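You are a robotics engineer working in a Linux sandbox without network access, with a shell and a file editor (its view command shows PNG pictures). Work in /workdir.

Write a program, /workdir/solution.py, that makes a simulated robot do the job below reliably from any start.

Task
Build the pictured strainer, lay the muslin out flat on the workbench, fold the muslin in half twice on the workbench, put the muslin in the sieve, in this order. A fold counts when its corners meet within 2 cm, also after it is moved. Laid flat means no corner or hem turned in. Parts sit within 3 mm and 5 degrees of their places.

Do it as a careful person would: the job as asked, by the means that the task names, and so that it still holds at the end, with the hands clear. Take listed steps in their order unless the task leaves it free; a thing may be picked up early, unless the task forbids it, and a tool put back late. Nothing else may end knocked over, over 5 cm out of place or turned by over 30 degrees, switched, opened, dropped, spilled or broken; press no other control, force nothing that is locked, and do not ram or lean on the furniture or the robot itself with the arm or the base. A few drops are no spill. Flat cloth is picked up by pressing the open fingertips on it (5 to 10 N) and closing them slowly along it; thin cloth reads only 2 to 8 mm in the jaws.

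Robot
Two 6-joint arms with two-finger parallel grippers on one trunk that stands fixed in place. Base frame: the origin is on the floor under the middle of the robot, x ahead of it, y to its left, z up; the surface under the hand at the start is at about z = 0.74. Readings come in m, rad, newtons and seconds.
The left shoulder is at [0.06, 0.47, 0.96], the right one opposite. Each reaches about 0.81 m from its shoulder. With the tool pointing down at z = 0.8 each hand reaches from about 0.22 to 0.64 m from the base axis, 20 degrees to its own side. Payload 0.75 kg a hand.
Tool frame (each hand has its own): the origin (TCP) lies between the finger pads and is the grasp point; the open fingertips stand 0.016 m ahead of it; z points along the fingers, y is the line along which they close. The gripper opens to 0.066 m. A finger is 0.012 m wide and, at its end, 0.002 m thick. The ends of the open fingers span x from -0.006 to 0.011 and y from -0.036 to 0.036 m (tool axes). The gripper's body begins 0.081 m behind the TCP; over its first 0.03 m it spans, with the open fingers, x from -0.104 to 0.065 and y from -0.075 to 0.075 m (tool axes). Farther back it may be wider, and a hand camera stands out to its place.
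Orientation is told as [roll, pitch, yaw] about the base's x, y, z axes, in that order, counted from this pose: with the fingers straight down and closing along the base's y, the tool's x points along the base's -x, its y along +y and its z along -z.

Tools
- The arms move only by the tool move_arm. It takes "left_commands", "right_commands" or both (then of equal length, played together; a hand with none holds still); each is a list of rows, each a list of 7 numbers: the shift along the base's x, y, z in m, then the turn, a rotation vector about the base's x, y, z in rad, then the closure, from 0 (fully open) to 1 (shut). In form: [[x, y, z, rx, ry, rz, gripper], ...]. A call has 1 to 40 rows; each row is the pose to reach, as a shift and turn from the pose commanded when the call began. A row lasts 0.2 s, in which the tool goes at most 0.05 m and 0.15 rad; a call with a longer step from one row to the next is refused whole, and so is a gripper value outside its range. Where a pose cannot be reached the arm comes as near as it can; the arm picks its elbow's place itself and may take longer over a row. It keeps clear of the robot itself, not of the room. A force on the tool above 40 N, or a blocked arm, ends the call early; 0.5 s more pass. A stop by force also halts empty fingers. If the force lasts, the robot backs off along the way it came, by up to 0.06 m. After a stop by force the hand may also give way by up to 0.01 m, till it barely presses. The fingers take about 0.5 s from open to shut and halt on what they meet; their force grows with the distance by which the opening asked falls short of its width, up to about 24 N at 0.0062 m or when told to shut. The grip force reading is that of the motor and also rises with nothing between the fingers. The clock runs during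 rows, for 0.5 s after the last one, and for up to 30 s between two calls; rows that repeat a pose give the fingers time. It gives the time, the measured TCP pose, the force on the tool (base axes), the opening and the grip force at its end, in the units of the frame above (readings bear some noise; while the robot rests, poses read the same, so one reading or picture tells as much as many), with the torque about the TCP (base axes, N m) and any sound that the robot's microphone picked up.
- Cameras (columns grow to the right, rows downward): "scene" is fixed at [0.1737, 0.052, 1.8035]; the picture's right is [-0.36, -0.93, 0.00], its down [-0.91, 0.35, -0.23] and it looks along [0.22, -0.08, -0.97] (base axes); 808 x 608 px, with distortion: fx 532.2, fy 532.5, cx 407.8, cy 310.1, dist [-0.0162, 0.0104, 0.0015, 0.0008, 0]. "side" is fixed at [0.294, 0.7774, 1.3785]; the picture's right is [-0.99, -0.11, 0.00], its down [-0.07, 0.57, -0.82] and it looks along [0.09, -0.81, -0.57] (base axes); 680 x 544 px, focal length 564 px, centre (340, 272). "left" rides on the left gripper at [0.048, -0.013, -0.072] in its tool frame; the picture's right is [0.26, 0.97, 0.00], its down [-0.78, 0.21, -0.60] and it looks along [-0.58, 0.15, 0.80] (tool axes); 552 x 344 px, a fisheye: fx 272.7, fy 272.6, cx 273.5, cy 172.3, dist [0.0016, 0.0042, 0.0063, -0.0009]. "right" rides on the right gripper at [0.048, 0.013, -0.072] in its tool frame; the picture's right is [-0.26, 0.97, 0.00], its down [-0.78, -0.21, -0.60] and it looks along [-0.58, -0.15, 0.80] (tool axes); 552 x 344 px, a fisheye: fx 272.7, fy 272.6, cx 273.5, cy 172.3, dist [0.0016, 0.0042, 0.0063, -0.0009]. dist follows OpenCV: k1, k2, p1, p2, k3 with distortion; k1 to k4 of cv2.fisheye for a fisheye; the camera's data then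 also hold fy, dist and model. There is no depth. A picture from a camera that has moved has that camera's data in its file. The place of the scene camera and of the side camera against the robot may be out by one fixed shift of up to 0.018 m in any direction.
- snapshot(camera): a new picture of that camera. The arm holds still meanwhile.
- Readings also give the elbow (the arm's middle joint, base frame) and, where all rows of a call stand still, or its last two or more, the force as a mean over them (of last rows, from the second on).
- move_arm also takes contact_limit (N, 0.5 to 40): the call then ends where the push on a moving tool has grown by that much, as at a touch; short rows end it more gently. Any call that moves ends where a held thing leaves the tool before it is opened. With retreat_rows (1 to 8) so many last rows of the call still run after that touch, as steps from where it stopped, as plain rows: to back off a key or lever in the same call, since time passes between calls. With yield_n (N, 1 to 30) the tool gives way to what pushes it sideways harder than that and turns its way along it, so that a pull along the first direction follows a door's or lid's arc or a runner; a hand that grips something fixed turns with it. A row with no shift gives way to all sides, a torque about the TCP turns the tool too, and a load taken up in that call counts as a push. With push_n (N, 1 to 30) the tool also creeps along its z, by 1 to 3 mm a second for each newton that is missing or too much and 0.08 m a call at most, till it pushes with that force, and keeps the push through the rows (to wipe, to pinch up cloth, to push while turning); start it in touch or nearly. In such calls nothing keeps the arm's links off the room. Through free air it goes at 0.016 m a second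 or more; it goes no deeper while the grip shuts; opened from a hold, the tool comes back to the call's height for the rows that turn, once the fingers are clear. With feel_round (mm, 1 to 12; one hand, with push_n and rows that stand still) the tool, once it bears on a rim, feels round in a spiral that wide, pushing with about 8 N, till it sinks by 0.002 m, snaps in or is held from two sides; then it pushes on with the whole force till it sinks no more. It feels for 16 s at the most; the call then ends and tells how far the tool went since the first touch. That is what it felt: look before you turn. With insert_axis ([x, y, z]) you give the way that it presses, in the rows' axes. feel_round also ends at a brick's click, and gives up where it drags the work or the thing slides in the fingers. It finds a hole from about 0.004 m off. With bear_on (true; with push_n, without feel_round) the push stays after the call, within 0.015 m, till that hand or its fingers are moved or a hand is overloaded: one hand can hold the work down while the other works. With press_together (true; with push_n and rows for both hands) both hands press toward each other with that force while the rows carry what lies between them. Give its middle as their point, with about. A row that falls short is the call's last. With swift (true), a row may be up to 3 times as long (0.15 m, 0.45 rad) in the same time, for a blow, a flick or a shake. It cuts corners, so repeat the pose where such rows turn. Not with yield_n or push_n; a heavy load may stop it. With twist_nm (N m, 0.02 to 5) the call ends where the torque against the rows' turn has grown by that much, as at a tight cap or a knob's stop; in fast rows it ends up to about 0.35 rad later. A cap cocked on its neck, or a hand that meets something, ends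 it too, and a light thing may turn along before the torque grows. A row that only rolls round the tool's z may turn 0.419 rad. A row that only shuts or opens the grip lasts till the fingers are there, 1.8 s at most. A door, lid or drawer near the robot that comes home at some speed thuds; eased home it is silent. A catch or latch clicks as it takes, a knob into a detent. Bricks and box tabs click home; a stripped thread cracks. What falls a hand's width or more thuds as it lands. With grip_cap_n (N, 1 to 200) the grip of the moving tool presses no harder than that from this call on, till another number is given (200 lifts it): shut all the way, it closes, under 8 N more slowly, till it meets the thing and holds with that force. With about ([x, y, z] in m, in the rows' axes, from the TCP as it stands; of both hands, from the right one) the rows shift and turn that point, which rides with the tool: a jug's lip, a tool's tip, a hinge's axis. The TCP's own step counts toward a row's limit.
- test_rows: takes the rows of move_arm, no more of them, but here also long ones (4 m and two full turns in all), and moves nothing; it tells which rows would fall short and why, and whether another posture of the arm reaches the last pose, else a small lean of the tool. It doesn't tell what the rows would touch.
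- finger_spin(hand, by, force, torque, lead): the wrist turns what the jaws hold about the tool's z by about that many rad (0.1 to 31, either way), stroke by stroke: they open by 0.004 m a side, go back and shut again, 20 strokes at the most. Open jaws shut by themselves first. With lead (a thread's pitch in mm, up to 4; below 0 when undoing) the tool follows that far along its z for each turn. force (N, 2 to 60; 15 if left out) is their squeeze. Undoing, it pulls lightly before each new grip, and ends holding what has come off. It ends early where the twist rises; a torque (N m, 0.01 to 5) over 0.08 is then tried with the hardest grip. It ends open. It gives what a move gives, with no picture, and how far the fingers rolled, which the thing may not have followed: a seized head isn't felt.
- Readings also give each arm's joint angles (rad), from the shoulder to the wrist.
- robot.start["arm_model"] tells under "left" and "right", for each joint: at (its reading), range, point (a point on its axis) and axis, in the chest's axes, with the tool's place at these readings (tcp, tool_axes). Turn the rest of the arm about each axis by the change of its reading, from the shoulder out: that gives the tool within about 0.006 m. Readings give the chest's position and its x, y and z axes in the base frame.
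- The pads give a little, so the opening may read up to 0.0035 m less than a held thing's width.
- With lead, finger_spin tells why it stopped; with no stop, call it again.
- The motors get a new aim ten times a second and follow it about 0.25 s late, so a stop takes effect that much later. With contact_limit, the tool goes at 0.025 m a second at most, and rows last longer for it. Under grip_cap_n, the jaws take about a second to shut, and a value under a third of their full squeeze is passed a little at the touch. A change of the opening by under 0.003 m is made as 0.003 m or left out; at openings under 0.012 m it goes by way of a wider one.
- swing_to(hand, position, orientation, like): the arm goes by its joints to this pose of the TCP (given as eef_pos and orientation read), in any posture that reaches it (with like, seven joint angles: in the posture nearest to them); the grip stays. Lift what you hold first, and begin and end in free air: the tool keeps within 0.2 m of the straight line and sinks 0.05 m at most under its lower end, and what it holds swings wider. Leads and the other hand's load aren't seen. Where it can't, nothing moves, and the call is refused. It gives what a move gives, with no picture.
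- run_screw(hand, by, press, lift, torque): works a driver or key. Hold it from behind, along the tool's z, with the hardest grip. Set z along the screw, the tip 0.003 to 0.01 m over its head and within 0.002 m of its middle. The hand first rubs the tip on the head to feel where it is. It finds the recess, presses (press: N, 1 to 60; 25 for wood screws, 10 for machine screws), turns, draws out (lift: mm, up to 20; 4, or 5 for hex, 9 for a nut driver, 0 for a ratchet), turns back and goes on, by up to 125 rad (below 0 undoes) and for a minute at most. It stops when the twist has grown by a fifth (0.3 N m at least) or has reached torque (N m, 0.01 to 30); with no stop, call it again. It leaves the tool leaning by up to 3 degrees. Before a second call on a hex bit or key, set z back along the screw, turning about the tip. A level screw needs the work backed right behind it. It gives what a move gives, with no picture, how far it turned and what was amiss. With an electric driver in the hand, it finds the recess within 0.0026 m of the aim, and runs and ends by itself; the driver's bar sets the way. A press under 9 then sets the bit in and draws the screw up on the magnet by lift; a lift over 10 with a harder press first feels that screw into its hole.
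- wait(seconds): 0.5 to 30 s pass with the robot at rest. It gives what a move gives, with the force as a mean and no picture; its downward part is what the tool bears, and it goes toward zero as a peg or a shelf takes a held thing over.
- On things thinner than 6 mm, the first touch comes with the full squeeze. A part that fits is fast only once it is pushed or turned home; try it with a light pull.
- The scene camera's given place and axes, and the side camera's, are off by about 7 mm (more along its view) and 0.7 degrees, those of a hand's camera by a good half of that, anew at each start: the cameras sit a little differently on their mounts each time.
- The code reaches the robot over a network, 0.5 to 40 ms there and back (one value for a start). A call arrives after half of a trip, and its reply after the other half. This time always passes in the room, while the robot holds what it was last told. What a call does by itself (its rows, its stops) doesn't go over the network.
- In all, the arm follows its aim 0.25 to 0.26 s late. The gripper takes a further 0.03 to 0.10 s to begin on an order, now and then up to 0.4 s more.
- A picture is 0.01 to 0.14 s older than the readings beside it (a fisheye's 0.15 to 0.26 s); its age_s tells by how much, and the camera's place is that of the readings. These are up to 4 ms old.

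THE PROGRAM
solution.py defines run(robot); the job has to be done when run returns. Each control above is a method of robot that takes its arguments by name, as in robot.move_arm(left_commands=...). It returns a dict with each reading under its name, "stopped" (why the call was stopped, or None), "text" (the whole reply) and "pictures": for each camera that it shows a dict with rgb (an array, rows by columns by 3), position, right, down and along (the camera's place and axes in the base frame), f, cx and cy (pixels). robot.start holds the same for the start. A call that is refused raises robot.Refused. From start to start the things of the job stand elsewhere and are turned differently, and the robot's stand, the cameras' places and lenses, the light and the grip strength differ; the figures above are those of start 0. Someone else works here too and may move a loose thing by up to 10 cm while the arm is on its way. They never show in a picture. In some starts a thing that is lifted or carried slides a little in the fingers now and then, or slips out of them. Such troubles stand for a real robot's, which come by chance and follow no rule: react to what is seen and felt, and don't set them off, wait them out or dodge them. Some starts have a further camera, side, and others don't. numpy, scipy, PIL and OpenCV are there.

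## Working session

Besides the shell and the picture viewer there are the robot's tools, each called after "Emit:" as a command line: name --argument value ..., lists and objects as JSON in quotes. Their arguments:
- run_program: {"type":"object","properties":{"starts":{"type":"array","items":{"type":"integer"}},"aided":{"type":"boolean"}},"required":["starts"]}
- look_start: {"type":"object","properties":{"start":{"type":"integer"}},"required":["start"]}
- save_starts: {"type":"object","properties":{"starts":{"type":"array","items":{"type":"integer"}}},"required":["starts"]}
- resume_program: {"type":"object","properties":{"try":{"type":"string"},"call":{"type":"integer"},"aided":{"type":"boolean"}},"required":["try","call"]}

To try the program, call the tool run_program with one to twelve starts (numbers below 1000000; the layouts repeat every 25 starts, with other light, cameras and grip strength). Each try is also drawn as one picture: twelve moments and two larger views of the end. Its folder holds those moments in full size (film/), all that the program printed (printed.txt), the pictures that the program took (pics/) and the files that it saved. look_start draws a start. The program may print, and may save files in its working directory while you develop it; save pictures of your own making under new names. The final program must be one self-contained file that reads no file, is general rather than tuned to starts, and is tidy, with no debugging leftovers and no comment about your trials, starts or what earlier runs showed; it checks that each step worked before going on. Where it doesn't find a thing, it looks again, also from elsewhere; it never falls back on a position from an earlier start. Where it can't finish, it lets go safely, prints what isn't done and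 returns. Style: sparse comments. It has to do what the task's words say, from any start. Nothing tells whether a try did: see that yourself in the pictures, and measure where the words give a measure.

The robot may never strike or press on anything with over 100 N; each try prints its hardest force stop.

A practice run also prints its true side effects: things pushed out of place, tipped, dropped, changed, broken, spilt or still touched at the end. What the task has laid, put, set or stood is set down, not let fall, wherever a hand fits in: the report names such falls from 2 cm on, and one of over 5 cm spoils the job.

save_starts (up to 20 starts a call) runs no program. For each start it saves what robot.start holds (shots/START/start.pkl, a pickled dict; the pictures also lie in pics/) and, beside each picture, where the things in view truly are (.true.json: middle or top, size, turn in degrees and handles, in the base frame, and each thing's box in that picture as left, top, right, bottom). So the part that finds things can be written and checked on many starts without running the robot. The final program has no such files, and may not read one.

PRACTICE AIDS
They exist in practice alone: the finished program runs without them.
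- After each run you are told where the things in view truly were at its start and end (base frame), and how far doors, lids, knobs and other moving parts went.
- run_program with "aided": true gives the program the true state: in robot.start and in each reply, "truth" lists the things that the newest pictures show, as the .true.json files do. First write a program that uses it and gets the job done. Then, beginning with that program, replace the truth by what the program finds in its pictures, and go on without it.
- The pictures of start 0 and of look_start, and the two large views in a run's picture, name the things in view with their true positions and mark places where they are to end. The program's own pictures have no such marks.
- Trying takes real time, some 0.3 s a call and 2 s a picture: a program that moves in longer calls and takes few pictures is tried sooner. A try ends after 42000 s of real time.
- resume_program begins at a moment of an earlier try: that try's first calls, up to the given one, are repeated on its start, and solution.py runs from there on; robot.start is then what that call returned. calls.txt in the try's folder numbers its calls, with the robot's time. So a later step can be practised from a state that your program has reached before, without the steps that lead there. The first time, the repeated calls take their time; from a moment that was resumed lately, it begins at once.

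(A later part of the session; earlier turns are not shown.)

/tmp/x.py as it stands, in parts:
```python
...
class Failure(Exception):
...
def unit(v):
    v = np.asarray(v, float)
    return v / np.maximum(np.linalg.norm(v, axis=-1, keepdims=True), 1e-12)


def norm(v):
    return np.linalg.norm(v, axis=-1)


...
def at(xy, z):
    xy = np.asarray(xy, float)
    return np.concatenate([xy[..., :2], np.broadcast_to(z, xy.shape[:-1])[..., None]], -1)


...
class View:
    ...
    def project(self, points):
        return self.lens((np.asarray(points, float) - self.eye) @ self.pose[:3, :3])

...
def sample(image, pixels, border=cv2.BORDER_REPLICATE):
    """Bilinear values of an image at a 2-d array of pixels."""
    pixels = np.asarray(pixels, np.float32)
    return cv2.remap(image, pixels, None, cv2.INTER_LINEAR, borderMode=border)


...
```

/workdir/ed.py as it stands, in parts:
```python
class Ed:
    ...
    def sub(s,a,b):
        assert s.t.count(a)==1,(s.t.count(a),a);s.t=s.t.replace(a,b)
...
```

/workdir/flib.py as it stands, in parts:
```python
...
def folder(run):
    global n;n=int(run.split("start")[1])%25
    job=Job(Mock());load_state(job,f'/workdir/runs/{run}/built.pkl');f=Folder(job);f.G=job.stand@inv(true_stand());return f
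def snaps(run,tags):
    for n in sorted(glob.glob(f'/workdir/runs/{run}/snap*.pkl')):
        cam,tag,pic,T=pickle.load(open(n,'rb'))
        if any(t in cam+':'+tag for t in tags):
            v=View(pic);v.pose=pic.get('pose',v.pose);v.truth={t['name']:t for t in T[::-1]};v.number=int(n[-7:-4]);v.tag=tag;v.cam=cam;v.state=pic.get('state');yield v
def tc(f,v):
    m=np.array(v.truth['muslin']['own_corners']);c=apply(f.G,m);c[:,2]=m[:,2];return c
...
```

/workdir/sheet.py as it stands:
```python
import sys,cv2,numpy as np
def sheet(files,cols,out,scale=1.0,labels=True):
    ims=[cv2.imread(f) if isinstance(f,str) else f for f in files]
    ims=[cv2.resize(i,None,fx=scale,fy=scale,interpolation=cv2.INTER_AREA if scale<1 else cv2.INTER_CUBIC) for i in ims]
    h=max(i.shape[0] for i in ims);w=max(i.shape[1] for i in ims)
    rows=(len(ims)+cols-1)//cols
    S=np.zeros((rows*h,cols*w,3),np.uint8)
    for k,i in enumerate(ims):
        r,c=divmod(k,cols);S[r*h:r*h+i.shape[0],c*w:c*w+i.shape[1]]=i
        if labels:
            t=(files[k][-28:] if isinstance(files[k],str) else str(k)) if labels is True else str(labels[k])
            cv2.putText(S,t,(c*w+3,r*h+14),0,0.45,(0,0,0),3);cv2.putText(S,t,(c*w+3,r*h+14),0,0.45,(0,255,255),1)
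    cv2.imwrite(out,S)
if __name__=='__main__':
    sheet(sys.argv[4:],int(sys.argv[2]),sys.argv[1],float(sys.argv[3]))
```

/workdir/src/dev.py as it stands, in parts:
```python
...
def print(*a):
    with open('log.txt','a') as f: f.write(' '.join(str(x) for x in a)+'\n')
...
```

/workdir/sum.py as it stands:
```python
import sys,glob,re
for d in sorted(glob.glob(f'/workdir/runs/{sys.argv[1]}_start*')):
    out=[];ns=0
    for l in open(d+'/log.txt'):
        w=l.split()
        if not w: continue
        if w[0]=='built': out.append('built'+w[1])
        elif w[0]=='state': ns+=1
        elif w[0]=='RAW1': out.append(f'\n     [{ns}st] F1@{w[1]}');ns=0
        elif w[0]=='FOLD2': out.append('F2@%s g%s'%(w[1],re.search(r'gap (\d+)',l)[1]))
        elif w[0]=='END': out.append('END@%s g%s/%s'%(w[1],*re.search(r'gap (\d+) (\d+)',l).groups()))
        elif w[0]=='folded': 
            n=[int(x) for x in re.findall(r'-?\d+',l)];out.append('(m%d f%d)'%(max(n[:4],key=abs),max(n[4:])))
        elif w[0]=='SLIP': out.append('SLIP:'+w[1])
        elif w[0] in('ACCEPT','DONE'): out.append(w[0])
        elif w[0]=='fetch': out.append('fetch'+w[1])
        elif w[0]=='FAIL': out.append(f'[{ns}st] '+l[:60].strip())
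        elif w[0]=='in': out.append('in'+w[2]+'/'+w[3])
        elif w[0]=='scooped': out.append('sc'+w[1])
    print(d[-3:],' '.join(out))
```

```bash
cd /workdir; python3 sum.py 085 | cut -c1-260; tail -5 runs/085_start177/log.txt | cut -c1-250; tail -22 runs/085_start177/build.txt | cut -c1-200
```

```text
177 [0st] FAIL Failure('the sieve does not go on the legs') [('run', 2 DONE
180 built246 SLIP:lead SLIP:stretch 
     [8st] F1@516 (m-4 f3) F2@610 g11 (m-4 f0) sc3.7 END@661 g6/15 in1.0/0 ACCEPT DONE
182 built242 
     [16st] F1@715 (m6 f18) SLIP:folded 
     [4st] F1@837 (m8 f12) F2@934 g10 (m-5 f3) sc2.8 END@982 g5/10 in1.01/0 ACCEPT DONE
183 built255 
     [4st] F1@366 (m-5 f6) F2@461 g17 (m5 f3) sc2.7 END@510 g17/17 in1.03/0 ACCEPT DONE
185 built224 
     [5st] F1@460 (m-16 f12) SLIP:folded 
     [3st] F1@558 (m-7 f5) F2@655 g14 (m-2 f6) sc2.9 END@718 g12/16 in1.03/0 ACCEPT DONE
186 built228 SLIP:take 
     [4st] F1@452 (m9 f9) SLIP:folded 
     [3st] F1@542 (m8 f8) SLIP:folded 
     [2st] F1@644 (m11 f8) SLIP:folded 
     [3st] F1@741 (m8 f4) F2@902 g29 (m16 f10) SLIP:folded [4st] FAIL Failure('time') [('run', 2812), ('work', 2579), ('flatt DONE
187 built240 
     [3st] F1@357 (m9 f9) F2@454 g15 (m-3 f0) sc3.1 END@506 g18/26 in1.0/0 ACCEPT DONE
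189 built218 
     [3st] F1@322 (m-5 f15) F2@447 g64 (m-7 f2) sc2.2 END@496 g75/75 in1.03/0 ACCEPT DONE
192 built256 
     [3st] F1@365 (m-7 f2) F2@458 g24 (m-15 f8) SLIP:folded 
     [5st] F1@615 (m5 f4) F2@733 g37 (m38 f29) SLIP:folded [13st] FAIL Failure('time') [('run', 2812), ('work', 2579), ('flatt DONE
193 built239 
     [6st] F1@466 (m7 f3) F2@565 g19 (m8 f6) SLIP:folded 
     [5st] F1@774 (m13 f10) SLIP:folded 
     [4st] F1@958 (m5 f15) SLIP:folded [4st] FAIL Failure('time') [('run', 2812), ('work', 2579), ('flatt DONE
195 built235 
     [3st] F1@353 (m5 f6) F2@446 g11 (m7 f5) sc2.8 END@496 g13/17 in1.02/0 ACCEPT DONE
198 built237 
     [14st] F1@747 (m8 f14) F2@842 g21 (m6 f6) sc2.2 END@887 g18/23 in1.02/0 ACCEPT DONE
FAIL Failure('the sieve does not go on the legs') [('run', 2812), ('work', 1737), ('sieve', 1726), ('mount_sieve', 1717)]
Not done: building the strainer, laying the muslin out flat, folding it in half twice, putting it in the sieve (the sieve does not go on the legs).
DONE 426
  watch 157 0.092 off [ 3.2926  0.1209 32.0654] [-2.9959 -1.3312  0.0576] ('TRUE', array([  8.6,   3.9, 160. ]), 4, 0.0, [0.877, 0.939])
  watch 160 0.088 off [ 3.4548  0.7184 28.8179] [-1.9174 -1.0923 -0.1747] ('TRUE', array([  6.6,   3.7, 159. ]), 3, 0.0, [0.878, 0.936])
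  watch 163 0.089 off [ 2.6214 -0.7043 29.657 ] [-1.6405 -0.9872  0.2205] ('TRUE', array([  4.7,   3.5, 159. ]), 3, 0.0, [0.878, 0.936])
  watch 166 0.086 off [ 0.5128  0.8822 43.4514] [ 0.0683 -0.3444  0.2776] ('TRUE', array([  2.8,   2.3, 174. ]), 1, 0.0, [0.895, 0.948])
  watch 169 0.087 off [-4.7737 -1.4045 35.2141] [ 0.3126 -0.4055 -0.1396] ('TRUE', array([ -0.1,   1. , 164. ]), 1, 0.0, [0.886, 0.938])
  watch 172 0.089 off [-3.3883  0.9878 32.0423] [ 0.1993 -0.2694 -0.413 ] ('TRUE', array([  0.7,   3.1, 160. ]), 1, -1.0, [0.881, 0.935])
  watch 175 0.089 off [-3.1578 -0.3275 31.1098] [0.3105 0.0356 0.0583] ('TRUE', array([  1.8,   2.2, 159. ]), 1, 0.0, [0.88, 0.935])
  watch 178 0.091 off [-3.4017 -1.3236 11.02  ] [-0.0015 -0.4193 -0.0059] ('TRUE', array([  2.8,   2.3, 137. ]), 1, 0.0, [0.859, 0.911])
  watch 181 0.09 off [-4.6206 -2.0958  6.6869] [ 0.9898 -1.0316  0.0474] ('TRUE', array([ -0.1,   1. , 135. ]), 0, 0.0, [0.859, 0.907])
  watch 184 0.086 off [ 1.1816  3.5018 34.881 ] [ 0.0885 -0.3016 -0.3666] ('TRUE', array([  5.4,   5.6, 166. ]), 2, -1.0, [0.886, 0.942])
  watch 187 0.087 off [ 1.3392 -1.4234 33.785 ] [-0.2755  0.2727 -0.5117] ('TRUE', array([  6. ,   0.6, 163. ]), 2, -1.0, [0.882, 0.94])
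  watch 190 0.085 off [ 2.5645 -2.5475 31.8228] [ 0.1638  0.0044 -0.2104] ('TRUE', array([  6.1,  -0.4, 162. ]), 1, 0.0, [0.883, 0.937])
  watch 193 0.09 off [ 5.5248 -3.9854 29.86  ] [-1.5731 -1.199  -0.0664] ('TRUE', array([ 10. ,   0.1, 159. ]), 3, 0.0, [0.878, 0.935])
  watch 196 0.088 off [ 4.6918 -3.5509 29.0431] [-1.1173 -1.1427 -0.1351] ('TRUE', array([  9. ,   0.9, 158. ]), 2, 0.0, [0.878, 0.934])
  watch 199 0.09 off [ 5.299  -4.0215 29.4003] [-1.0717 -1.2272 -0.0719] ('TRUE', array([  9.9,   1. , 158. ]), 2, 0.0, [0.878, 0.933])
  watch 202 0.088 off [ 1.6616  0.3223 39.6968] [-0.2455  0.0101  0.4471] ('TRUE', array([  4.8,   2.5, 168. ]), 1, 0.0, [0.888, 0.943])
  watch 205 0.087 off [-2.4987  3.3777 29.8435] [ 0.3416  0.1441 -0.3861] ('TRUE', array([  1.5,   5.2, 160. ]), 1, -1.0, [0.881, 0.935])
  watch 208 0.087 off [-1.2256  4.202  33.5542] [0.3339 0.055  0.1128] ('TRUE', array([  2.5,   5.3, 163. ]), 1, 0.0, [0.884, 0.938])
  watch 211 0.091 off [ 3.2398  1.0732 31.369 ] [-2.458  -1.1652  0.1054] ('TRUE', array([  7.6,   3.8, 160. ]), 3, -1.0, [0.877, 0.938])
  watch 214 0.085 off [ 3.1076  2.1343 28.6131] [-1.1542 -1.0437 -0.1868] ('TRUE', array([  5.5,   4.7, 158. ]), 2, 0.0, [0.878, 0.934])
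  watch 217 0.091 off [ 4.0654  1.8643 29.2295] [-1.3246 -1.1294 -0.2343] ('TRUE', array([  5.5,   4.7, 158. ]), 2, 0.0, [0.878, 0.934])
  end ('TRUE', array([-17.9, 244.6,  24. ]), 0, 4.0, [0.748, 0.796]) [(array([ 0.7,  0.6, -0.5]), 0), (array([-0.7,  1.7, -0.5]), 0), (array([-0.4, -0.9, -0.5]), 0), (array([-1.9,  0.3, -0.5]), 0)]
```

```bash
cd /workdir
grep -n "" runs/085_start177/build.txt | sed -n '1,200p' | grep -v "watch" | cut -c1-190 | tail -32; grep watch runs/085_start177/build.txt | head -22 | sed 's/array//; s/  */ /g' | cut -c1-150
```

```text
25:  leg seen 0.88 [ 0.8761 -0.0325  0.2558]
26:  socket 41 0.72 0.97 [-1.4183 -1.9025 -0.5384]
27:  hover 42 0.97 0.88 off [ 4.1528 -0.6522 37.8782] held [ 2.9109  0.2839 50.3785] tilt [-2.097   2.4813] ('TRUE', array([ 0.2,  2.2, 36.5]), 3)
28:  hover 43 0.96 0.87 off [-1.5966  0.7481 30.0871] held [ 2.9158  0.3077 50.2456] tilt [0.0687 0.2132] ('TRUE', array([-2.6,  0. , 28.5]), 1)
29:  hover 44 0.97 0.9 off [-0.6742 -1.5533 29.6222] held [ 2.9079  0.4379 50.434 ] tilt [ 0.192  -0.1792] ('TRUE', array([-1.5, -1.9, 28.5]), 1)
30:  hover 45 0.97 0.94 off [ 0.0335 -1.5391 31.8264] held [ 2.9415  0.4797 50.4554] tilt [-0.1225  0.2741] ('TRUE', array([-1.5, -1.9, 30.5]), 0)
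31:  hover 46 0.98 0.87 off [-0.9476  0.4894 29.8552] held [ 2.9588  0.4438 50.2865] tilt [0.0548 0.0046] ('TRUE', array([-1.5, -0.9, 28.5]), 1)
32:  hover 47 0.97 0.96 off [ 1.1417 -0.9598 30.593 ] held [ 2.9784  0.4913 50.4101] tilt [-0.0923  0.0813] ('TRUE', array([-0.6, -0.9, 29.5]), 0)
33:  hover 48 0.94 0.98 off [ 0.1123 -0.5091 29.8475] held [ 2.9599  0.5695 50.4909] tilt [ 0.0468 -0.2947] ('TRUE', array([-1.5, -1.9, 28.5]), 1)
34:  probe [ 0.8413 -0.2518 15.1376]
35:  felt [ 5.2711 -2.4664  4.5757]
36:  planted 0.83 [-1.6986  1.2266  3.5707] [0.2016 0.1498] 0.0
37:corner (-1, 1) left 0.1 157.2 0.13
38:  leg seen 0.81 [0.7065 0.5902 0.0522]
39:  leg seen 0.91 [-0.0065 -0.1597 -0.823 ]
40:  socket 54 0.77 0.86 [ 1.381   1.0212 -0.5123]
41:  hover 55 0.94 1.0 off [-0.1891 -0.6918 40.1286] held [ 4.5653 -0.3882 47.6127] tilt [-0.8563  2.0969] ('TRUE', array([-2.6,  1. , 38.5]), 2)
42:  hover 56 0.92 0.98 off [-0.7319  1.9594 30.6385] held [ 4.5829 -0.4888 47.4389] tilt [0.3091 0.0971] ('TRUE', array([-1.6,  1.1, 28.5]), 1)
43:  hover 57 0.93 0.96 off [ 0.5461  0.4691 30.5051] held [ 4.6603 -0.4395 47.489 ] tilt [-0.056  0.301] ('TRUE', array([-0.5,  0.2, 28.5]), 1)
44:  probe [ 0.4657 -0.1787 13.1106]
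45:  felt [0.2156 1.0799 1.7092]
46:  planted 0.95 [-0.5242  0.45    3.8344] [ 0.0127 -0.0094] 0.0
47:relocate 0.6375 0.8257575757575758 [-0.1706 -0.5374] [-0.1221 -0.1448]
48:sieve 0.5636363636363636 left 0.05638278759682806 [0.     0.1007 0.045 ] 0 185.9
49:  seen 0.8653846153846154 [-0.76   -1.2426  0.6294] [-0.2098 -0.1571 -0.9731]
50:  seen 0.38666666666666666 [ 4.3026 -1.0277 -0.2272] [-0.0361  0.0051  0.6856]
51:relocate 0.621875 0.8106060606060606 [-0.1595 -0.5579] [-0.07   -0.1549]
52:sieve 0.5424242424242425 left 0.05333149942255305 [0.     0.1007 0.045 ] 0 197.3
53:  seen 0.9117647058823529 [-1.6058  0.5136  1.5534] [-0.3188 -0.101  -0.3352]
54:  seen 0.6266666666666667 [ 1.378  -0.0448  0.1785] [-0.0871 -0.0072  0.1834]
55:  width 0.0084
106:  end ('TRUE', array([-17.9, 244.6,  24. ]), 0, 4.0, [0.748, 0.796]) [(array([ 0.7,  0.6, -0.5]), 0), (array([-0.7,  1.7, -0.5]), 0), (array([-0.4, -0.9, -0.5]), 0), (array([-1.9,  0.3, 
 watch 70 0.078 off [-4.3861 2.1922 45.2117] [ 1.4276 -0.5513 0.8752] ('TRUE', ([ -3.2, 1.7, 178. ]), 1, 1.0, [0.9, 0.952])
 watch 73 0.077 off [-1.466 -2.0181 29.4921] [ 0.6284 -0.177 -0.6418] ('TRUE', ([ 0.2, -2. , 161. ]), 1, 0.0, [0.883, 0.935])
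 watch 76 0.085 off [-2.6732 -0.5991 32.682 ] [ 0.3165 -0.2303 -0.3355] ('TRUE', ([ 1. , 0.1, 163. ]), 1, 0.0, [0.885, 0.937])
 watch 79 0.086 off [ 1.5058 1.1463 33.2781] [ 0.0215 -0.2222 0.0528] ('TRUE', ([ 4.8, 2.4, 164. ]), 1, 0.0, [0.885, 0.938])
 watch 82 0.085 off [-1.4043 -1.7871 8.3929] [-0.0642 -0.518 -0.426 ] ('TRUE', ([ 3. , 0.3, 137. ]), 1, 0.0, [0.859, 0.912])
 watch 85 0.09 off [-4.2368 -3.1518 6.5984] [ 0.3614 -1.3233 -0.146 ] ('TRUE', ([ 0., 0., 135.]), 0, 0.0, [0.859, 0.907])
 watch 88 0.079 off [-0.3128 3.1102 31.7399] [ 0.5202 0.7429 -0.1985] ('TRUE', ([ 3.6, 4.3, 164. ]), 2, 0.0, [0.884, 0.94])
 watch 91 0.079 off [-2.0784 -3.0991 33.4238] [0.2787 0.3401 0.3442] ('TRUE', ([ 1.2, -1.9, 165. ]), 1, 1.0, [0.886, 0.94])
 watch 94 0.08 off [-2.064 -1.8947 33.917 ] [ 0.2102 -0.0354 0.2563] ('TRUE', ([ 2.1, -0.8, 165. ]), 1, 0.0, [0.887, 0.94])
 watch 97 0.083 off [-1.1432 -2.3638 7.6067] [-0.1722 -0.5316 -0.2028] ('TRUE', ([ 3.1, -0.7, 137. ]), 1, 0.0, [0.859, 0.911])
 watch 100 0.09 off [-5.4384 -3.5209 8.2323] [ 0.4685 -1.1807 -0.0468] ('TRUE', ([ 1.1, -0.9, 135. ]), 0, 0.0, [0.859, 0.907])
 watch 103 0.081 off [ 0.624 1.5045 31.3237] [-0.1451 -0.0973 0.2074] ('TRUE', ([ 4.7, 3.4, 163. ]), 1, 0.0, [0.884, 0.938])
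 watch 106 0.082 off [ 3.1715 1.5483 33.2327] [ 0.3135 0.1331 -0.3295] ('TRUE', ([ 6.8, 2.6, 164. ]), 1, 0.0, [0.886, 0.939])
 watch 109 0.082 off [ 2.6872 -0.2729 31.5773] [0.1935 0.1141 0.2476] ('TRUE', ([ 6. , 0.5, 163. ]), 1, 0.0, [0.885, 0.938])
 watch 112 0.089 off [ 6.0253 -3.1425 29.8256] [-1.8305 -1.332 0.429 ] ('TRUE', ([ 10. , -0.1, 159. ]), 3, 0.0, [0.878, 0.936])
 watch 115 0.087 off [ 5.538 -3.5932 29.8171] [-1.2988 -1.3864 0.4058] ('TRUE', ([ 11., -0., 158.]), 2, 0.0, [0.878, 0.934])
 watch 118 0.083 off [ 6.905 -3.0429 27.2581] [-1.2668 -1.091 0.1883] ('TRUE', ([ 10. , -0.1, 158. ]), 2, 0.0, [0.878, 0.933])
 watch 121 0.085 off [ 1.77 0.9849 39.5512] [-0.2559 -0.2049 0.247 ] ('TRUE', ([ 5.8, 2.5, 170. ]), 1, 0.0, [0.892, 0.945])
 watch 124 0.086 off [-2.8797 2.6719 33.0656] [ 0.0742 -0.0316 0.1349] ('TRUE', ([ 0.6, 4.1, 164. ]), 1, 0.0, [0.885, 0.938])
 watch 127 0.09 off [-1.061 -0.7676 11.7078] [ 0.1747 -2.9118 -0.1962] ('TRUE', ([ 1.8, 2.2, 139. ]), 2, 0.0, [0.859, 0.915])
 watch 130 0.091 off [-6.7375 -1.1376 9.5755] [ 1.0606 -0.536 0.1171] ('TRUE', ([ -2.3, 2.8, 137. ]), 0, 0.0, [0.86, 0.91])
 watch 133 0.093 off [-5.5687 -2.7248 8.4298] [ 0.5532 -1.1905 -0.1199] ('TRUE', ([ -0.1, 1. , 135. ]), 0, 0.0, [0.859, 0.907])
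```

```bash
cd /workdir && sed -n 285,445p src/build.py
```

```text
        """Ways to carry the sieve by a wall: cost, arm, its pose in the sieve, and the sieve's quarter turns on the legs."""
        seat = shifted(self.job.stand, (SEAT - BOARD) * UP)
        legs = np.array([self.socket(c)[:2] for c in self.planted])
        for arm in self.rig.arms:
            for wall in range(4):
                for yaw in (0, np.pi):
                    local = quarter(wall) @ frame(rotz(yaw), [0, SIEVE - SIEVE_WALL / 2, SIEVE_TALL - 0.003])
                    for k in range(4):
                        ends = [sieve @ local, seat @ quarter(k) @ local]
                        twist = [abs(wrap(heading(T[:, 0]) - arm.bearing(T[:3, 3]))) for T in ends]
                        if max(twist) < 1.4 and norm(legs - ends[0][:2, 3]).min() > 0.11:
                            for lean in np.arange(0, 0.8, 0.06):
                                hand = leaning(np.zeros(3), 0, lean)
                                cost = 0.5 * strain_at(arm, ends[0] @ hand, 0.15) + strain_at(arm, ends[1] @ hand, 0.05)
                                yield cost + 0.6 * lean + 0.1 * sum(twist) + 0.3 * apart(*ends)[1], arm, local @ hand, k

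    def watch(self, arms, sieve, span):
        """Follows the sieve and the stand with the scene camera and some hands' cameras together; gives the sieve's pose."""
        views = [self.rig.look(arm) for arm in arms] + [self.rig.look()]
        self.view = views[-1]
        for _ in range(2):
            fit, stand = self.fit_strainer(views, sieve, span)
            self.counts = sweep(views[-1], [inv(views[-1].pose) @ fit], sieve_outline(apply(inv(fit), views[-1].eye)))[0].round(3)
            if sweep(views[-1], [inv(views[-1].pose) @ fit], sieve_outline(apply(inv(fit), views[-1].eye)))[0] > 0.06:
                self.job.stand = stand
                return fit
            trace_build('  unsure', self.view.number, self.counts, dev_sieve(self, self.view))
            sieve, span = turned_like(find_sieve(views[-1], sieve[2, 3])[0], sieve), 0.008
        raise Slip

    def fit_strainer(self, views, sieve, span):
        masks = [fingers(view) for view in views]
        grid = [(span, 0.002)] * 3 + [(4 * span, 0.015)] * 2 + [FIXED]
        sieve, _ = self.see_sieve(views[0], sieve, grid, [0.005] * 3 + [0.03] * 3, masks[0])
        stand, sights = self.job.stand, []
        for k, (view, mask) in enumerate(zip(views, masks)):
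            def eye(x, k=k, view=view):
                return inv(view.pose @ nudge(x[9 + 6 * k:15 + 6 * k]))

            def base(x, eye=eye):
                return eye(x) @ stand @ level(x[6:9])

            under = cover(view, sieve_hull(sieve), mask.copy())
            sights += [(view, sieve_outline(apply(inv(sieve), view.eye)), mask, lambda x, eye=eye: eye(x) @ sieve @ nudge(x)),
                       (view, STAND_EDGES, self.behind_legs(view, under.copy()), base)]
            if view.fisheye:
                sights.append((view, legs_outline(apply(inv(stand), view.eye)), under, base))
        sigma = [0.005] * 3 + [0.03] * 3 + [0.003, 0.003, 0.02] + ([0.002] * 3 + [0.008] * 3) * (len(views) - 1) + [0.0005] * 6
        x = refine(sights, np.zeros(len(sigma)), sigma, (6, 4, 3, 2))[0]
        return sieve @ nudge(x), stand @ level(x[6:9])

    def misplaced(self, sieve):
        """How far each of the sieve's holes is from its place on the legs."""
        seat = turned_like(shifted(self.job.stand, (SEAT - BOARD) * UP), sieve)
        holes = at(np.array(CORNERS) * SOCKET, 0.0)
        trace_build('  watch', self.view.number, self.counts, 'off', (sieve - seat)[:3, 3] * 1000, np.degrees(rotvec((inv(seat) @ sieve)[:3, :3])), dev_sieve(self, self.view))
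        return seat, apply(sieve, holes) - apply(seat, holes)

    def take_sieve(self):
        """Grips the sieve by a wall; gives the arm, its pose in the sieve, and the sieve's quarter turns on the legs."""
        rig = self.rig
        sieve, seen = find_sieve(rig.look())
        cost, arm, local, turns = min(self.sieve_grips(sieve), key=lambda way: way[0], default=[np.inf] * 4)
        if not np.isfinite(cost):
            return None
        trace_build('sieve', seen, arm.name, cost, local[:3, 3], turns, rig.clock)
        rig.go(arm, shifted(sieve @ local, 0.17 * UP), shifted(sieve @ local, 0.1 * UP), step=0.048, grip=0.45)
        for height in (0.032, 0.0):
            view = rig.look(arm)
            new, seen = self.see_sieve(view, sieve, [(0.012, 0.001), (0.012, 0.001), FIXED, FIXED, FIXED, (0.036, 0.006)], LEVEL, fingers(view))
            trace_build('  seen', seen, (new - sieve)[:3, 3] * 1000, np.degrees(rotvec(new[:3, :3] @ sieve[:3, :3].T)))
            if seen < (0.28 if apart(new, sieve)[0] < 0.004 + 0.1 * height else 0.48):
                break
            sieve = new
            rig.go(arm, shifted(sieve @ local, (arm.pose - sieve @ local)[2, 3] * UP), shifted(sieve @ local, height * UP), step=0.01 + height / 2)
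            if rig.halted:
                break
        else:
            rig.jaws({arm: 0}, 3)
            trace_build('  width', arm.width)
            if 0.004 < arm.width < 0.013:
                self.taken[arm] = arm.pose
                return arm, inv(sieve) @ arm.pose, turns
        self.clear_off(arm, 0.036)
        return None

    def lower_sieve(self, arms, local, aside):
        """Lines the held sieve up over the legs and works it down part of the way; gives its seat, its offsets and the hand's pose in it."""
        arm = arms[1]
        for i in range(6):
            sieve = self.watch(arms, arm.pose @ inv(local), 0.004 if i else 0.008)
            seat, off = self.misplaced(sieve)
            local = inv(sieve) @ arm.pose
            if norm((off - aside)[:, :2]).max() < 0.0015 + 0.0002 * i and np.ptp(off[:, 2]) < 0.004 and off[:, 2].max() < 0.04:
                break
            self.rig.ease_down(arm, shifted(seat, aside + 0.033 * UP) @ local)
        goal = shifted(seat, aside + 0.005 * UP)
        self.rig.go(arm, goal @ local, step=0.005, gain=0)
        for radius in (0.0035, 0.006, 0.0):
            sieve = self.watch(arms, arm.pose @ inv(local), 0.008)
            seat, off = self.misplaced(sieve)
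            if off[:, 2].max() < 0.013 or not radius:
                return seat, off, inv(sieve) @ arm.pose
            circling = [level(radius * min(k / 4, 1, 5 - k / 4) * np.r_[toward(0.9 * k), 4 * np.sin(0.55 * k)]) for k in range(1, 21)]
            self.rig.play({arm: [goal @ T @ local for T in circling]}, gain=0)

    def mount_sieve(self, arm, local, turns):
        """Sets the held sieve on the legs while the other hand's camera watches; tells whether it sits."""
        rig, stand, watcher = self.rig, self.job.stand, self.rig.other(arm)
        rig.go(arm, shifted(arm.pose, 0.03 * UP), shifted(arm.pose, 0.16 * UP), step=0.02)
        if arm.width < 0.004:
            self.clear_off(arm)
            return False
        post = peer(watcher, apply(stand, [-0.26, 0.2 * watcher.side, 0.26]), apply(stand, [0, 0, 0.07]))
        rig.move({arm: [shifted(stand, (SEAT - BOARD + 0.048) * UP) @ quarter(turns) @ local], watcher: [post]})
        for k in range(9):
            if arm.width < 0.004:
                break
            seat, off, local = self.lower_sieve((watcher, arm), local, 0.003 * (k > 0) * at(toward(1.4 + 2.4 * k), 0.0))
            if off[:, 2].max() < 0.013:
                rig.go(arm, shifted(seat, -0.001 * UP) @ local, step=0.005, gain=0)
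                rig.jaws({arm: 0.036}, 2)
                rig.go(arm, shifted(arm.pose, 0.08 * UP))
                sieve = self.watch((watcher, arm), seat, 0.006)
                seat, off = self.misplaced(sieve)
                if np.abs(off[:, 2]).max() < 0.009 and norm(off[:, :2]).max() < 0.008:
                    return True
                rig.go(arm, sieve @ local, step=0.025)
                rig.jaws({arm: 0}, 3)
            rig.go(arm, shifted(arm.pose, 0.025 * UP), shifted(seat, 0.04 * UP) @ local, step=0.01)
        else:
            raise Failure('the sieve does not go on the legs')
        self.clear_off(arm)
        return False

    def sieve(self):
        for _ in range(8):
            self.job.relocate()
            hold = self.take_sieve()
            with contextlib.suppress(Slip):
                if hold and self.mount_sieve(*hold):
                    self.job.park()
                    trace_build('  end', dev_sieve(self, self.rig.look()), [dev_leg(self, None, c)[1:] for c in CORNERS])
                    return
            self.put_down()
        raise Failure('the sieve is not on the legs')

    def work(self):
        self.job.calibrate()
        dev_save(self.job)
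        self.legs()
        self.sieve()

    def put_down(self):
        """Takes a part that is still in a hand back to where it was taken from."""
        for arm, T in self.taken.items():
            if arm.grip == 1 and arm.width > 0.004:
                self.job.park(self.rig.other(arm))
                self.rig.go(arm, *(shifted(P, (SEAT + 0.1 - P[2, 3]) * UP) for P in (arm.pose, T)), shifted(T, 0.03 * UP), step=0.025)
                self.rig.go(arm, T, step=0.006, gain=0)
                self.clear_off(arm, 0.036)
```

```bash
cd /workdir && cat > t114.py <<'EOF'
import glob,re,numpy as np
np.set_printoptions(linewidth=200,suppress=True,precision=1)
R=[]
for d in sorted(glob.glob('runs/0[678]*_start*/build.txt')):
    L=[l for l in open(d) if l.startswith('  watch')]
    for i,l in enumerate(L):
        n=[float(x) for x in re.findall(r'-?\d+\.?\d*(?:e-?\d+)?',l)]
        if len(n)<15: continue
        zmax=n[4]+1.53*(abs(n[5])+abs(n[6]));xy=np.hypot(n[2],n[3])+2.16*abs(n[7])
        R.append((d[5:-10],i,len(L),zmax,xy,(n[14]-.907)*1000,n[10]-135,np.hypot(n[8],n[9]),i==len(L)-1))
A=np.array([r[3:] for r in R],float);F=A[A[:,5]==1]
print(len(F),'final zmax',np.percentile(F[:,0],[0,25,50,75,90,97,100]),'xy',np.percentile(F[:,1],[50,90,97,100]),'true top',np.percentile(F[:,2],[0,50,90,97,100]),'true xy',np.percentile(F[:,4],[50,90,97,100]))
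for lo,hi in((-3,1.5),(1.5,4),(4,8),(8,12),(12,18),(18,24),(24,30)):
    S=A[(A[:,2]>lo)&(A[:,2]<=hi)]
    if len(S): print(lo,hi,len(S),np.percentile(S[:,0],[0,10,50,90,100]),np.percentile(S[:,1],[50,90,100]))
print([(r[0][:3]+r[0][9:],r[2]) for r in R if r[8] and r[2]>9])
EOF
python3 t114.py; grep -v "watch\|hover\|seen\|socket" runs/085_start177/build.txt | head -8 | cut -c1-200
```

```text
67 final zmax [ 1.3  4.4  5.3  5.8  7.4  8.5 33. ] xy [1.8 3.  3.2 6.3] true top [ 0.  0.  0.  0. 27.] true xy [1.  1.4 1.4 7.2]
-3 1.5 72 [ 1.3  3.4  5.3  8.5 11.4] [1.9 3.2 6.8]
1.5 4 17 [ 5.4  5.6  6.3  8.8 12. ] [1.3 2.8 7.1]
4 8 54 [ 5.8  6.2  7.5  9.8 11.7] [1.3 2.8 6.1]
8 12 2 [ 9.3 10.  12.9 15.7 16.4] [1.7 1.7 1.7]
24 30 27 [26.8 30.7 32.5 34.  34.7] [3.9 7.2 8. ]
[('083143', 13), ('085177', 50)]
corner (1, -1) left 0.46 57.5 0.45884089901873304
  probe [ 0.9439 -0.3906 16.4697]
  felt [ 3.0343 -0.8908  2.4728]
  planted 0.81 [-0.5968  0.1014  1.442 ] [0.3527 0.1582] 0.0
corner (1, 1) left 0.22 91.8 0.23304006103445704
  probe [ 4.0064 -1.3118 23.4577]
  felt [-3.0118  1.3809 12.2157]
  felt [-0.6723  0.2273 -0.1003]
```

```bash
cd /workdir && for s in 189 192 193 186; do echo == $s; grep -v "^state\|slide\|iron\|spread\|stretch\|hang\|moved\|relay\|turn\|SHORT" runs/085_start$s/log.txt | awk '/^RAW1/{n++} n==(s==186?4:1)' s=$s | head -19 | cut -c1-150; done
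```

```text
== 189
RAW1 322 L [ 1 -6] R [-6 27] z [ 1  8 22  1] # 104
  folded [-5  5  3 -4] [ 5 15  0  0]
  pinch B0 r7.5 t47 s0 # 107
   STOP 339.8 stroke<pinch<take<second_fol in row 7 (right hand): the force on the tool
  pinch B1 r2.1 t44 s0 # 109
  raised 2.0 tilt 0.84 [-45  16  20] [-35 -20  63] # 111
  raised 2.0 tilt 0.85 [-26  10  13] [-38 -20  63] # 113
  rolled 2.0 tilt 0.01 [-20  -9   9] [-35 -30  25] # 115
  left behind 0.0 1.0
  stub [  0 -12]
  held2 2.0 tilt -0.0 [-22 -10   3] [-25 -33  11] # 122
RAW2 355 [ 22 -24] [-7 -7] [ 29 -54] [ 17 -22] z [ 1  9  5 42] gap 61 61 # 123
COMB 381 [   9 -113] [ -6 -16] [ 61 -24] [  9 -14] z [ 1  6  5 13] gap 67 67 # 126
  shade 41 568 # 127
  shade 0 336 # 128
WIPED 431 [  29 -120] [ -8 -17] [ 58 -28] [  5 -14] z [1 6 4 3] gap 67 67 # 129
FOLD2 447 [   7 -115] [ -7 -15] [ 55 -29] [  5 -18] z [1 5 7 8] gap 64 64 # 132
  stance 0.003 [0.6  0.94 0.16] [ 7 24 42] [-0.19 -0.55 -1.68] 2
  folded [ 1 -7 -2 -4] [2 2 2 0]
== 192
RAW1 365 L [ 2 -9] R [-8  1] z [1 2 9 1] # 118
  folded [ 6 -7  7 -6] [0 2 0 0]
  pinch B0 r2.0 t48 s0 # 121
  raised 2.0 tilt 0.83 [-56  27  52] [-49  10  58] # 123
  raised 2.0 tilt 0.85 [-35  27  15] [-43  20  37] # 125
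  rolled 2.0 tilt 0.0 [-51  18  25] [-48   4  50] # 127
  left behind 0.0 1.0
  stub [  0 -14]
  held2 2.0 tilt -0.0 [-51  23  20] [-47   2  43] # 134
RAW2 389 [ 16 -22] [ 0 -7] [-13 -12] [  4 -16] z [ 1  2  7 13] gap 18 20 # 135
COMB 415 [  -8 -106] [-10 -24] [ -2 -20] [ 13 -20] z [1 3 6 9] gap 26 26 # 138
  shade 0 252 # 139
  shade 0 327 # 140
WIPED 442 [  -1 -110] [-12 -25] [ -5 -20] [ 10 -20] z [1 4 8 8] gap 28 28 # 141
FOLD2 458 [  -8 -109] [-12 -21] [ -5 -19] [  9 -22] z [1 3 4 7] gap 24 24 # 144
  stance 0.003 [0.5  0.66 0.  ] [10 25 29] [ 0.82  0.27 -2.62] 4
  folded [  7 -15  -3  14] [8 3 0 0]
  SLIP folded
  pinch T0 r1.7 t7 s0 # 152
== 193
RAW1 466 L [1 1] R [ 6 12] z [ 1 10 14  1] # 111
  folded [-3  7  3  4] [0 0 0 3]
  pinch B0 r2.0 t46 s0 # 114
  raised 2.0 tilt 0.84 [-31  30  62] [-61  24  40] # 116
  raised 2.0 tilt 0.85 [-34  32  57] [-56  28  31] # 118
  rolled 2.0 tilt 0.01 [-40  15  58] [-64  13  41] # 120
  left behind 0.0 1.0
  stub [ 1 -7]
  held2 2.0 tilt -0.0 [-40  17  48] [-60  17  34] # 127
RAW2 492 [33 -7] [-1  2] [13 10] [-1 -6] z [ 1  9  7 14] gap 22 23 # 128
COMB 519 [ -17 -107] [-3 -1] [ 3 14] [ 4 -7] z [ 1  6  4 11] gap 21 22 # 131
  shade 0 0 # 132
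  shade 0 0 # 133
WIPED 549 [ -14 -107] [-2 -2] [ 1 17] [ 1 -4] z [ 1  7  3 11] gap 21 22 # 134
FOLD2 565 [ -18 -109] [-2  6] [ 2 17] [ 3 -2] z [ 1  6  3 12] gap 19 21 # 137
  stance 0.003 [0.1  0.52 0.08] [19 18 22] [-0.27  0.58 -1.25] 68
  folded [ 8  0 -2 -1] [6 0 0 0]
  SLIP folded
  pinch T0 r1.6 t18 s0 # 145
== 186
RAW1 741 L [9 4] R [0 6] z [10  4  1  1] # 213
  folded [-4  8  8 -7] [2 3 4 0]
  pinch B0 r7.4 t60 s0 # 216
   STOP 759.5 stroke<pinch<take<second_fol in row 8 (right hand): the force on the tool
  pinch B1 r7.0 t63 s0 # 218
  pinch B2 r2.3 t54 s0 # 220
  raised 2.3 tilt 0.83 [-55   5  50] [-32 -25  80] # 222
  raised 2.3 tilt 0.86 [-47  33  34] [-54  -8  58] # 224
  rolled 2.1 tilt 0.02 [-32  41  33] [-52 -24  28] # 226
  left behind 0.0 1.0
  stub [  0 -12]
  held2 2.1 tilt 0.01 [-40  32  38] [-47 -31  17] # 233
RAW2 783 [ 30 -30] [4 5] [ 20 -24] [ 15 -61] z [ 8  7 38 16] gap 67 68 # 234
COMB 810 [  -7 -121] [ -8 -16] [11 19] [ 26 -18] z [ 6  4  8 21] gap 40 42 # 237
  shade 1191 2112 # 238
  shade 147 367 # 239
  shade 44 194 # 240
WIPED 887 [   5 -124] [ -9 -16] [ 5 15] [15  6] z [ 5  4  8 11] gap 34 34 # 241
FOLD2 902 [ -15 -123] [ -8 -15] [ 3 12] [13  5] z [ 5  5  8 11] gap 29 30 # 244
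```

```bash
cd /workdir && cat > e3.py <<'EOF'
from ed import *
with Ed('build.py') as e:
    e.sub("if off[:, 2].max() < 0.013 or not radius:","if off[:, 2].max() < 0.015 or not radius:")
    e.sub("            if off[:, 2].max() < 0.013:\n","            if off[:, 2].max() < 0.015:\n")
    e.sub("np.abs(off[:, 2]).max() < 0.009 and norm(off[:, :2]).max() < 0.008","np.abs(off[:, 2]).max() < 0.012 + 0.001 * k and norm(off[:, :2]).max() < 0.011")
    e.sub("raise Failure('the sieve does not go on the legs')","raise Slip")
EOF
python3 e3.py; for s in 187 198 195 185 180; do grep -h "^FOLD2\|^UP\|^DOWN\|^END\|scooped" runs/085_start$s/log.txt | tail -5 | cut -c1-120; done
```

```text
FOLD2 454 [  -1 -125] [-3 -1] [11 -8] [ 8 -8] z [ 1  9 10 18] gap 15 20 # 134
  scooped 3.1 [-1  3 -5] [  9   0 -33] [  8   0 -20] [  9  -1 -29] # 140
UP 493 [  2 -71] [-1 19] [-2  9] [ 0 17] z [369 392 383 389] gap 19 30 # 142
DOWN 501 [211 226] [-8 13] [-8  6] [-8 10] z [157 183 171 180] gap 16 30 # 145
END 506 [-60  45] [-13  12] [-9 -1] [-13   2] z [144 162 159 166] gap 18 26 # 146
FOLD2 842 [  -9 -102] [-4  1] [13 13] [12 -5] z [ 1  4 15 14] gap 21 23 # 174
  scooped 2.2 [ -7   6 -36] [  2   4 -37] [-12   0 -43] [ -1   2 -26] # 180
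UP 874 [ -3 -39] [ 0 -3] [10  7] [  1 -12] z [392 397 388 387] gap 21 21 # 182
DOWN 882 [145 240] [-6 -1] [11 -1] [ -4 -10] z [183 183 189 175] gap 17 22 # 185
END 887 [-68  59] [1 1] [17  3] [  9 -11] z [144 152 159 156] gap 18 23 # 186
FOLD2 446 [ -18 -115] [-3  5] [7 8] [6 8] z [ 3  7 12 14] gap 11 15 # 134
  scooped 2.8 [  4   1 -26] [  2   0 -35] [ -3  -2 -34] [ -2  -3 -34] # 140
UP 482 [ -9 -49] [4 7] [ 8 10] [9 8] z [401 405 398 400] gap 13 14 # 142
DOWN 491 [130 233] [5 4] [13  2] [9 1] z [182 188 188 188] gap 13 14 # 145
END 496 [-72  58] [4 4] [13  3] [11  1] z [147 152 157 157] gap 13 17 # 146
FOLD2 655 [ -22 -111] [-1  2] [ 8 -2] [  2 -12] z [ 8  9  6 16] gap 14 16 # 182
  scooped 2.9 [ 11   3 -10] [ 11   3 -14] [ 5  3 -7] [ 17   2 -13] # 188
UP 705 [-20 -58] [1 2] [3 1] [ 1 -1] z [391 393 384 397] gap 3 13 # 190
DOWN 712 [123 210] [1 2] [ 6 -2] [-6  1] z [164 167 161 168] gap 12 14 # 193
END 718 [-71  39] [1 4] [ 8 -4] [-4 -6] z [148 151 149 159] gap 12 16 # 194
FOLD2 610 [ -23 -107] [2 0] [2 1] [11  1] z [ 1  2  2 18] gap 11 20 # 173
  scooped 3.7 [  9   1 -16] [ 10  -2 -20] [  9  -4 -20] [  7  -5 -23] # 179
UP 648 [-20 -43] [2 3] [4 2] [6 5] z [396 397 398 397] gap 8 8 # 181
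DOWN 656 [128 223] [2 0] [1 0] [4 0] z [168 171 174 175] gap 4 8 # 184
END 661 [-76  47] [ 1 -1] [2 0] [ 6 -2] z [144 150 151 158] gap 6 15 # 185
```

```bash
cd /workdir && cat > t115.py <<'EOF'
from flib import *
ims=[];lab=[]
for s in (187,198,195,185,180,189):
    r='085_start%d'%s;f=folder(r)
    V=list(snaps(r,['left:laid','scene:end','left:pinched','scene:fold2']))
    for tag in ('fold2','pinched','laid','end'):
        v=[v for v in V if v.tag==tag][-1]
        if v.cam=='scene':
            c=tc(f,v);o=c[:,:2].mean(0)+.06*unit(f.ahead-f.leftward);u,w=np.mgrid[.11:-.11:-.001,.16:-.16:-.001];im=sample(v.rgb,v.project(at(o+np.stack([u,w],-1),c[:,2].min())))[...,::-1].copy()
        else: im=cv2.resize(v.rgb[...,::-1],(320,220))
        ims.append(im[:220,:320]);lab.append('%d %s'%(s,tag))
sheet(ims,4,'/workdir/v/a.png',1,lab)
EOF
python3 t115.py
```

```text
(no output)
```

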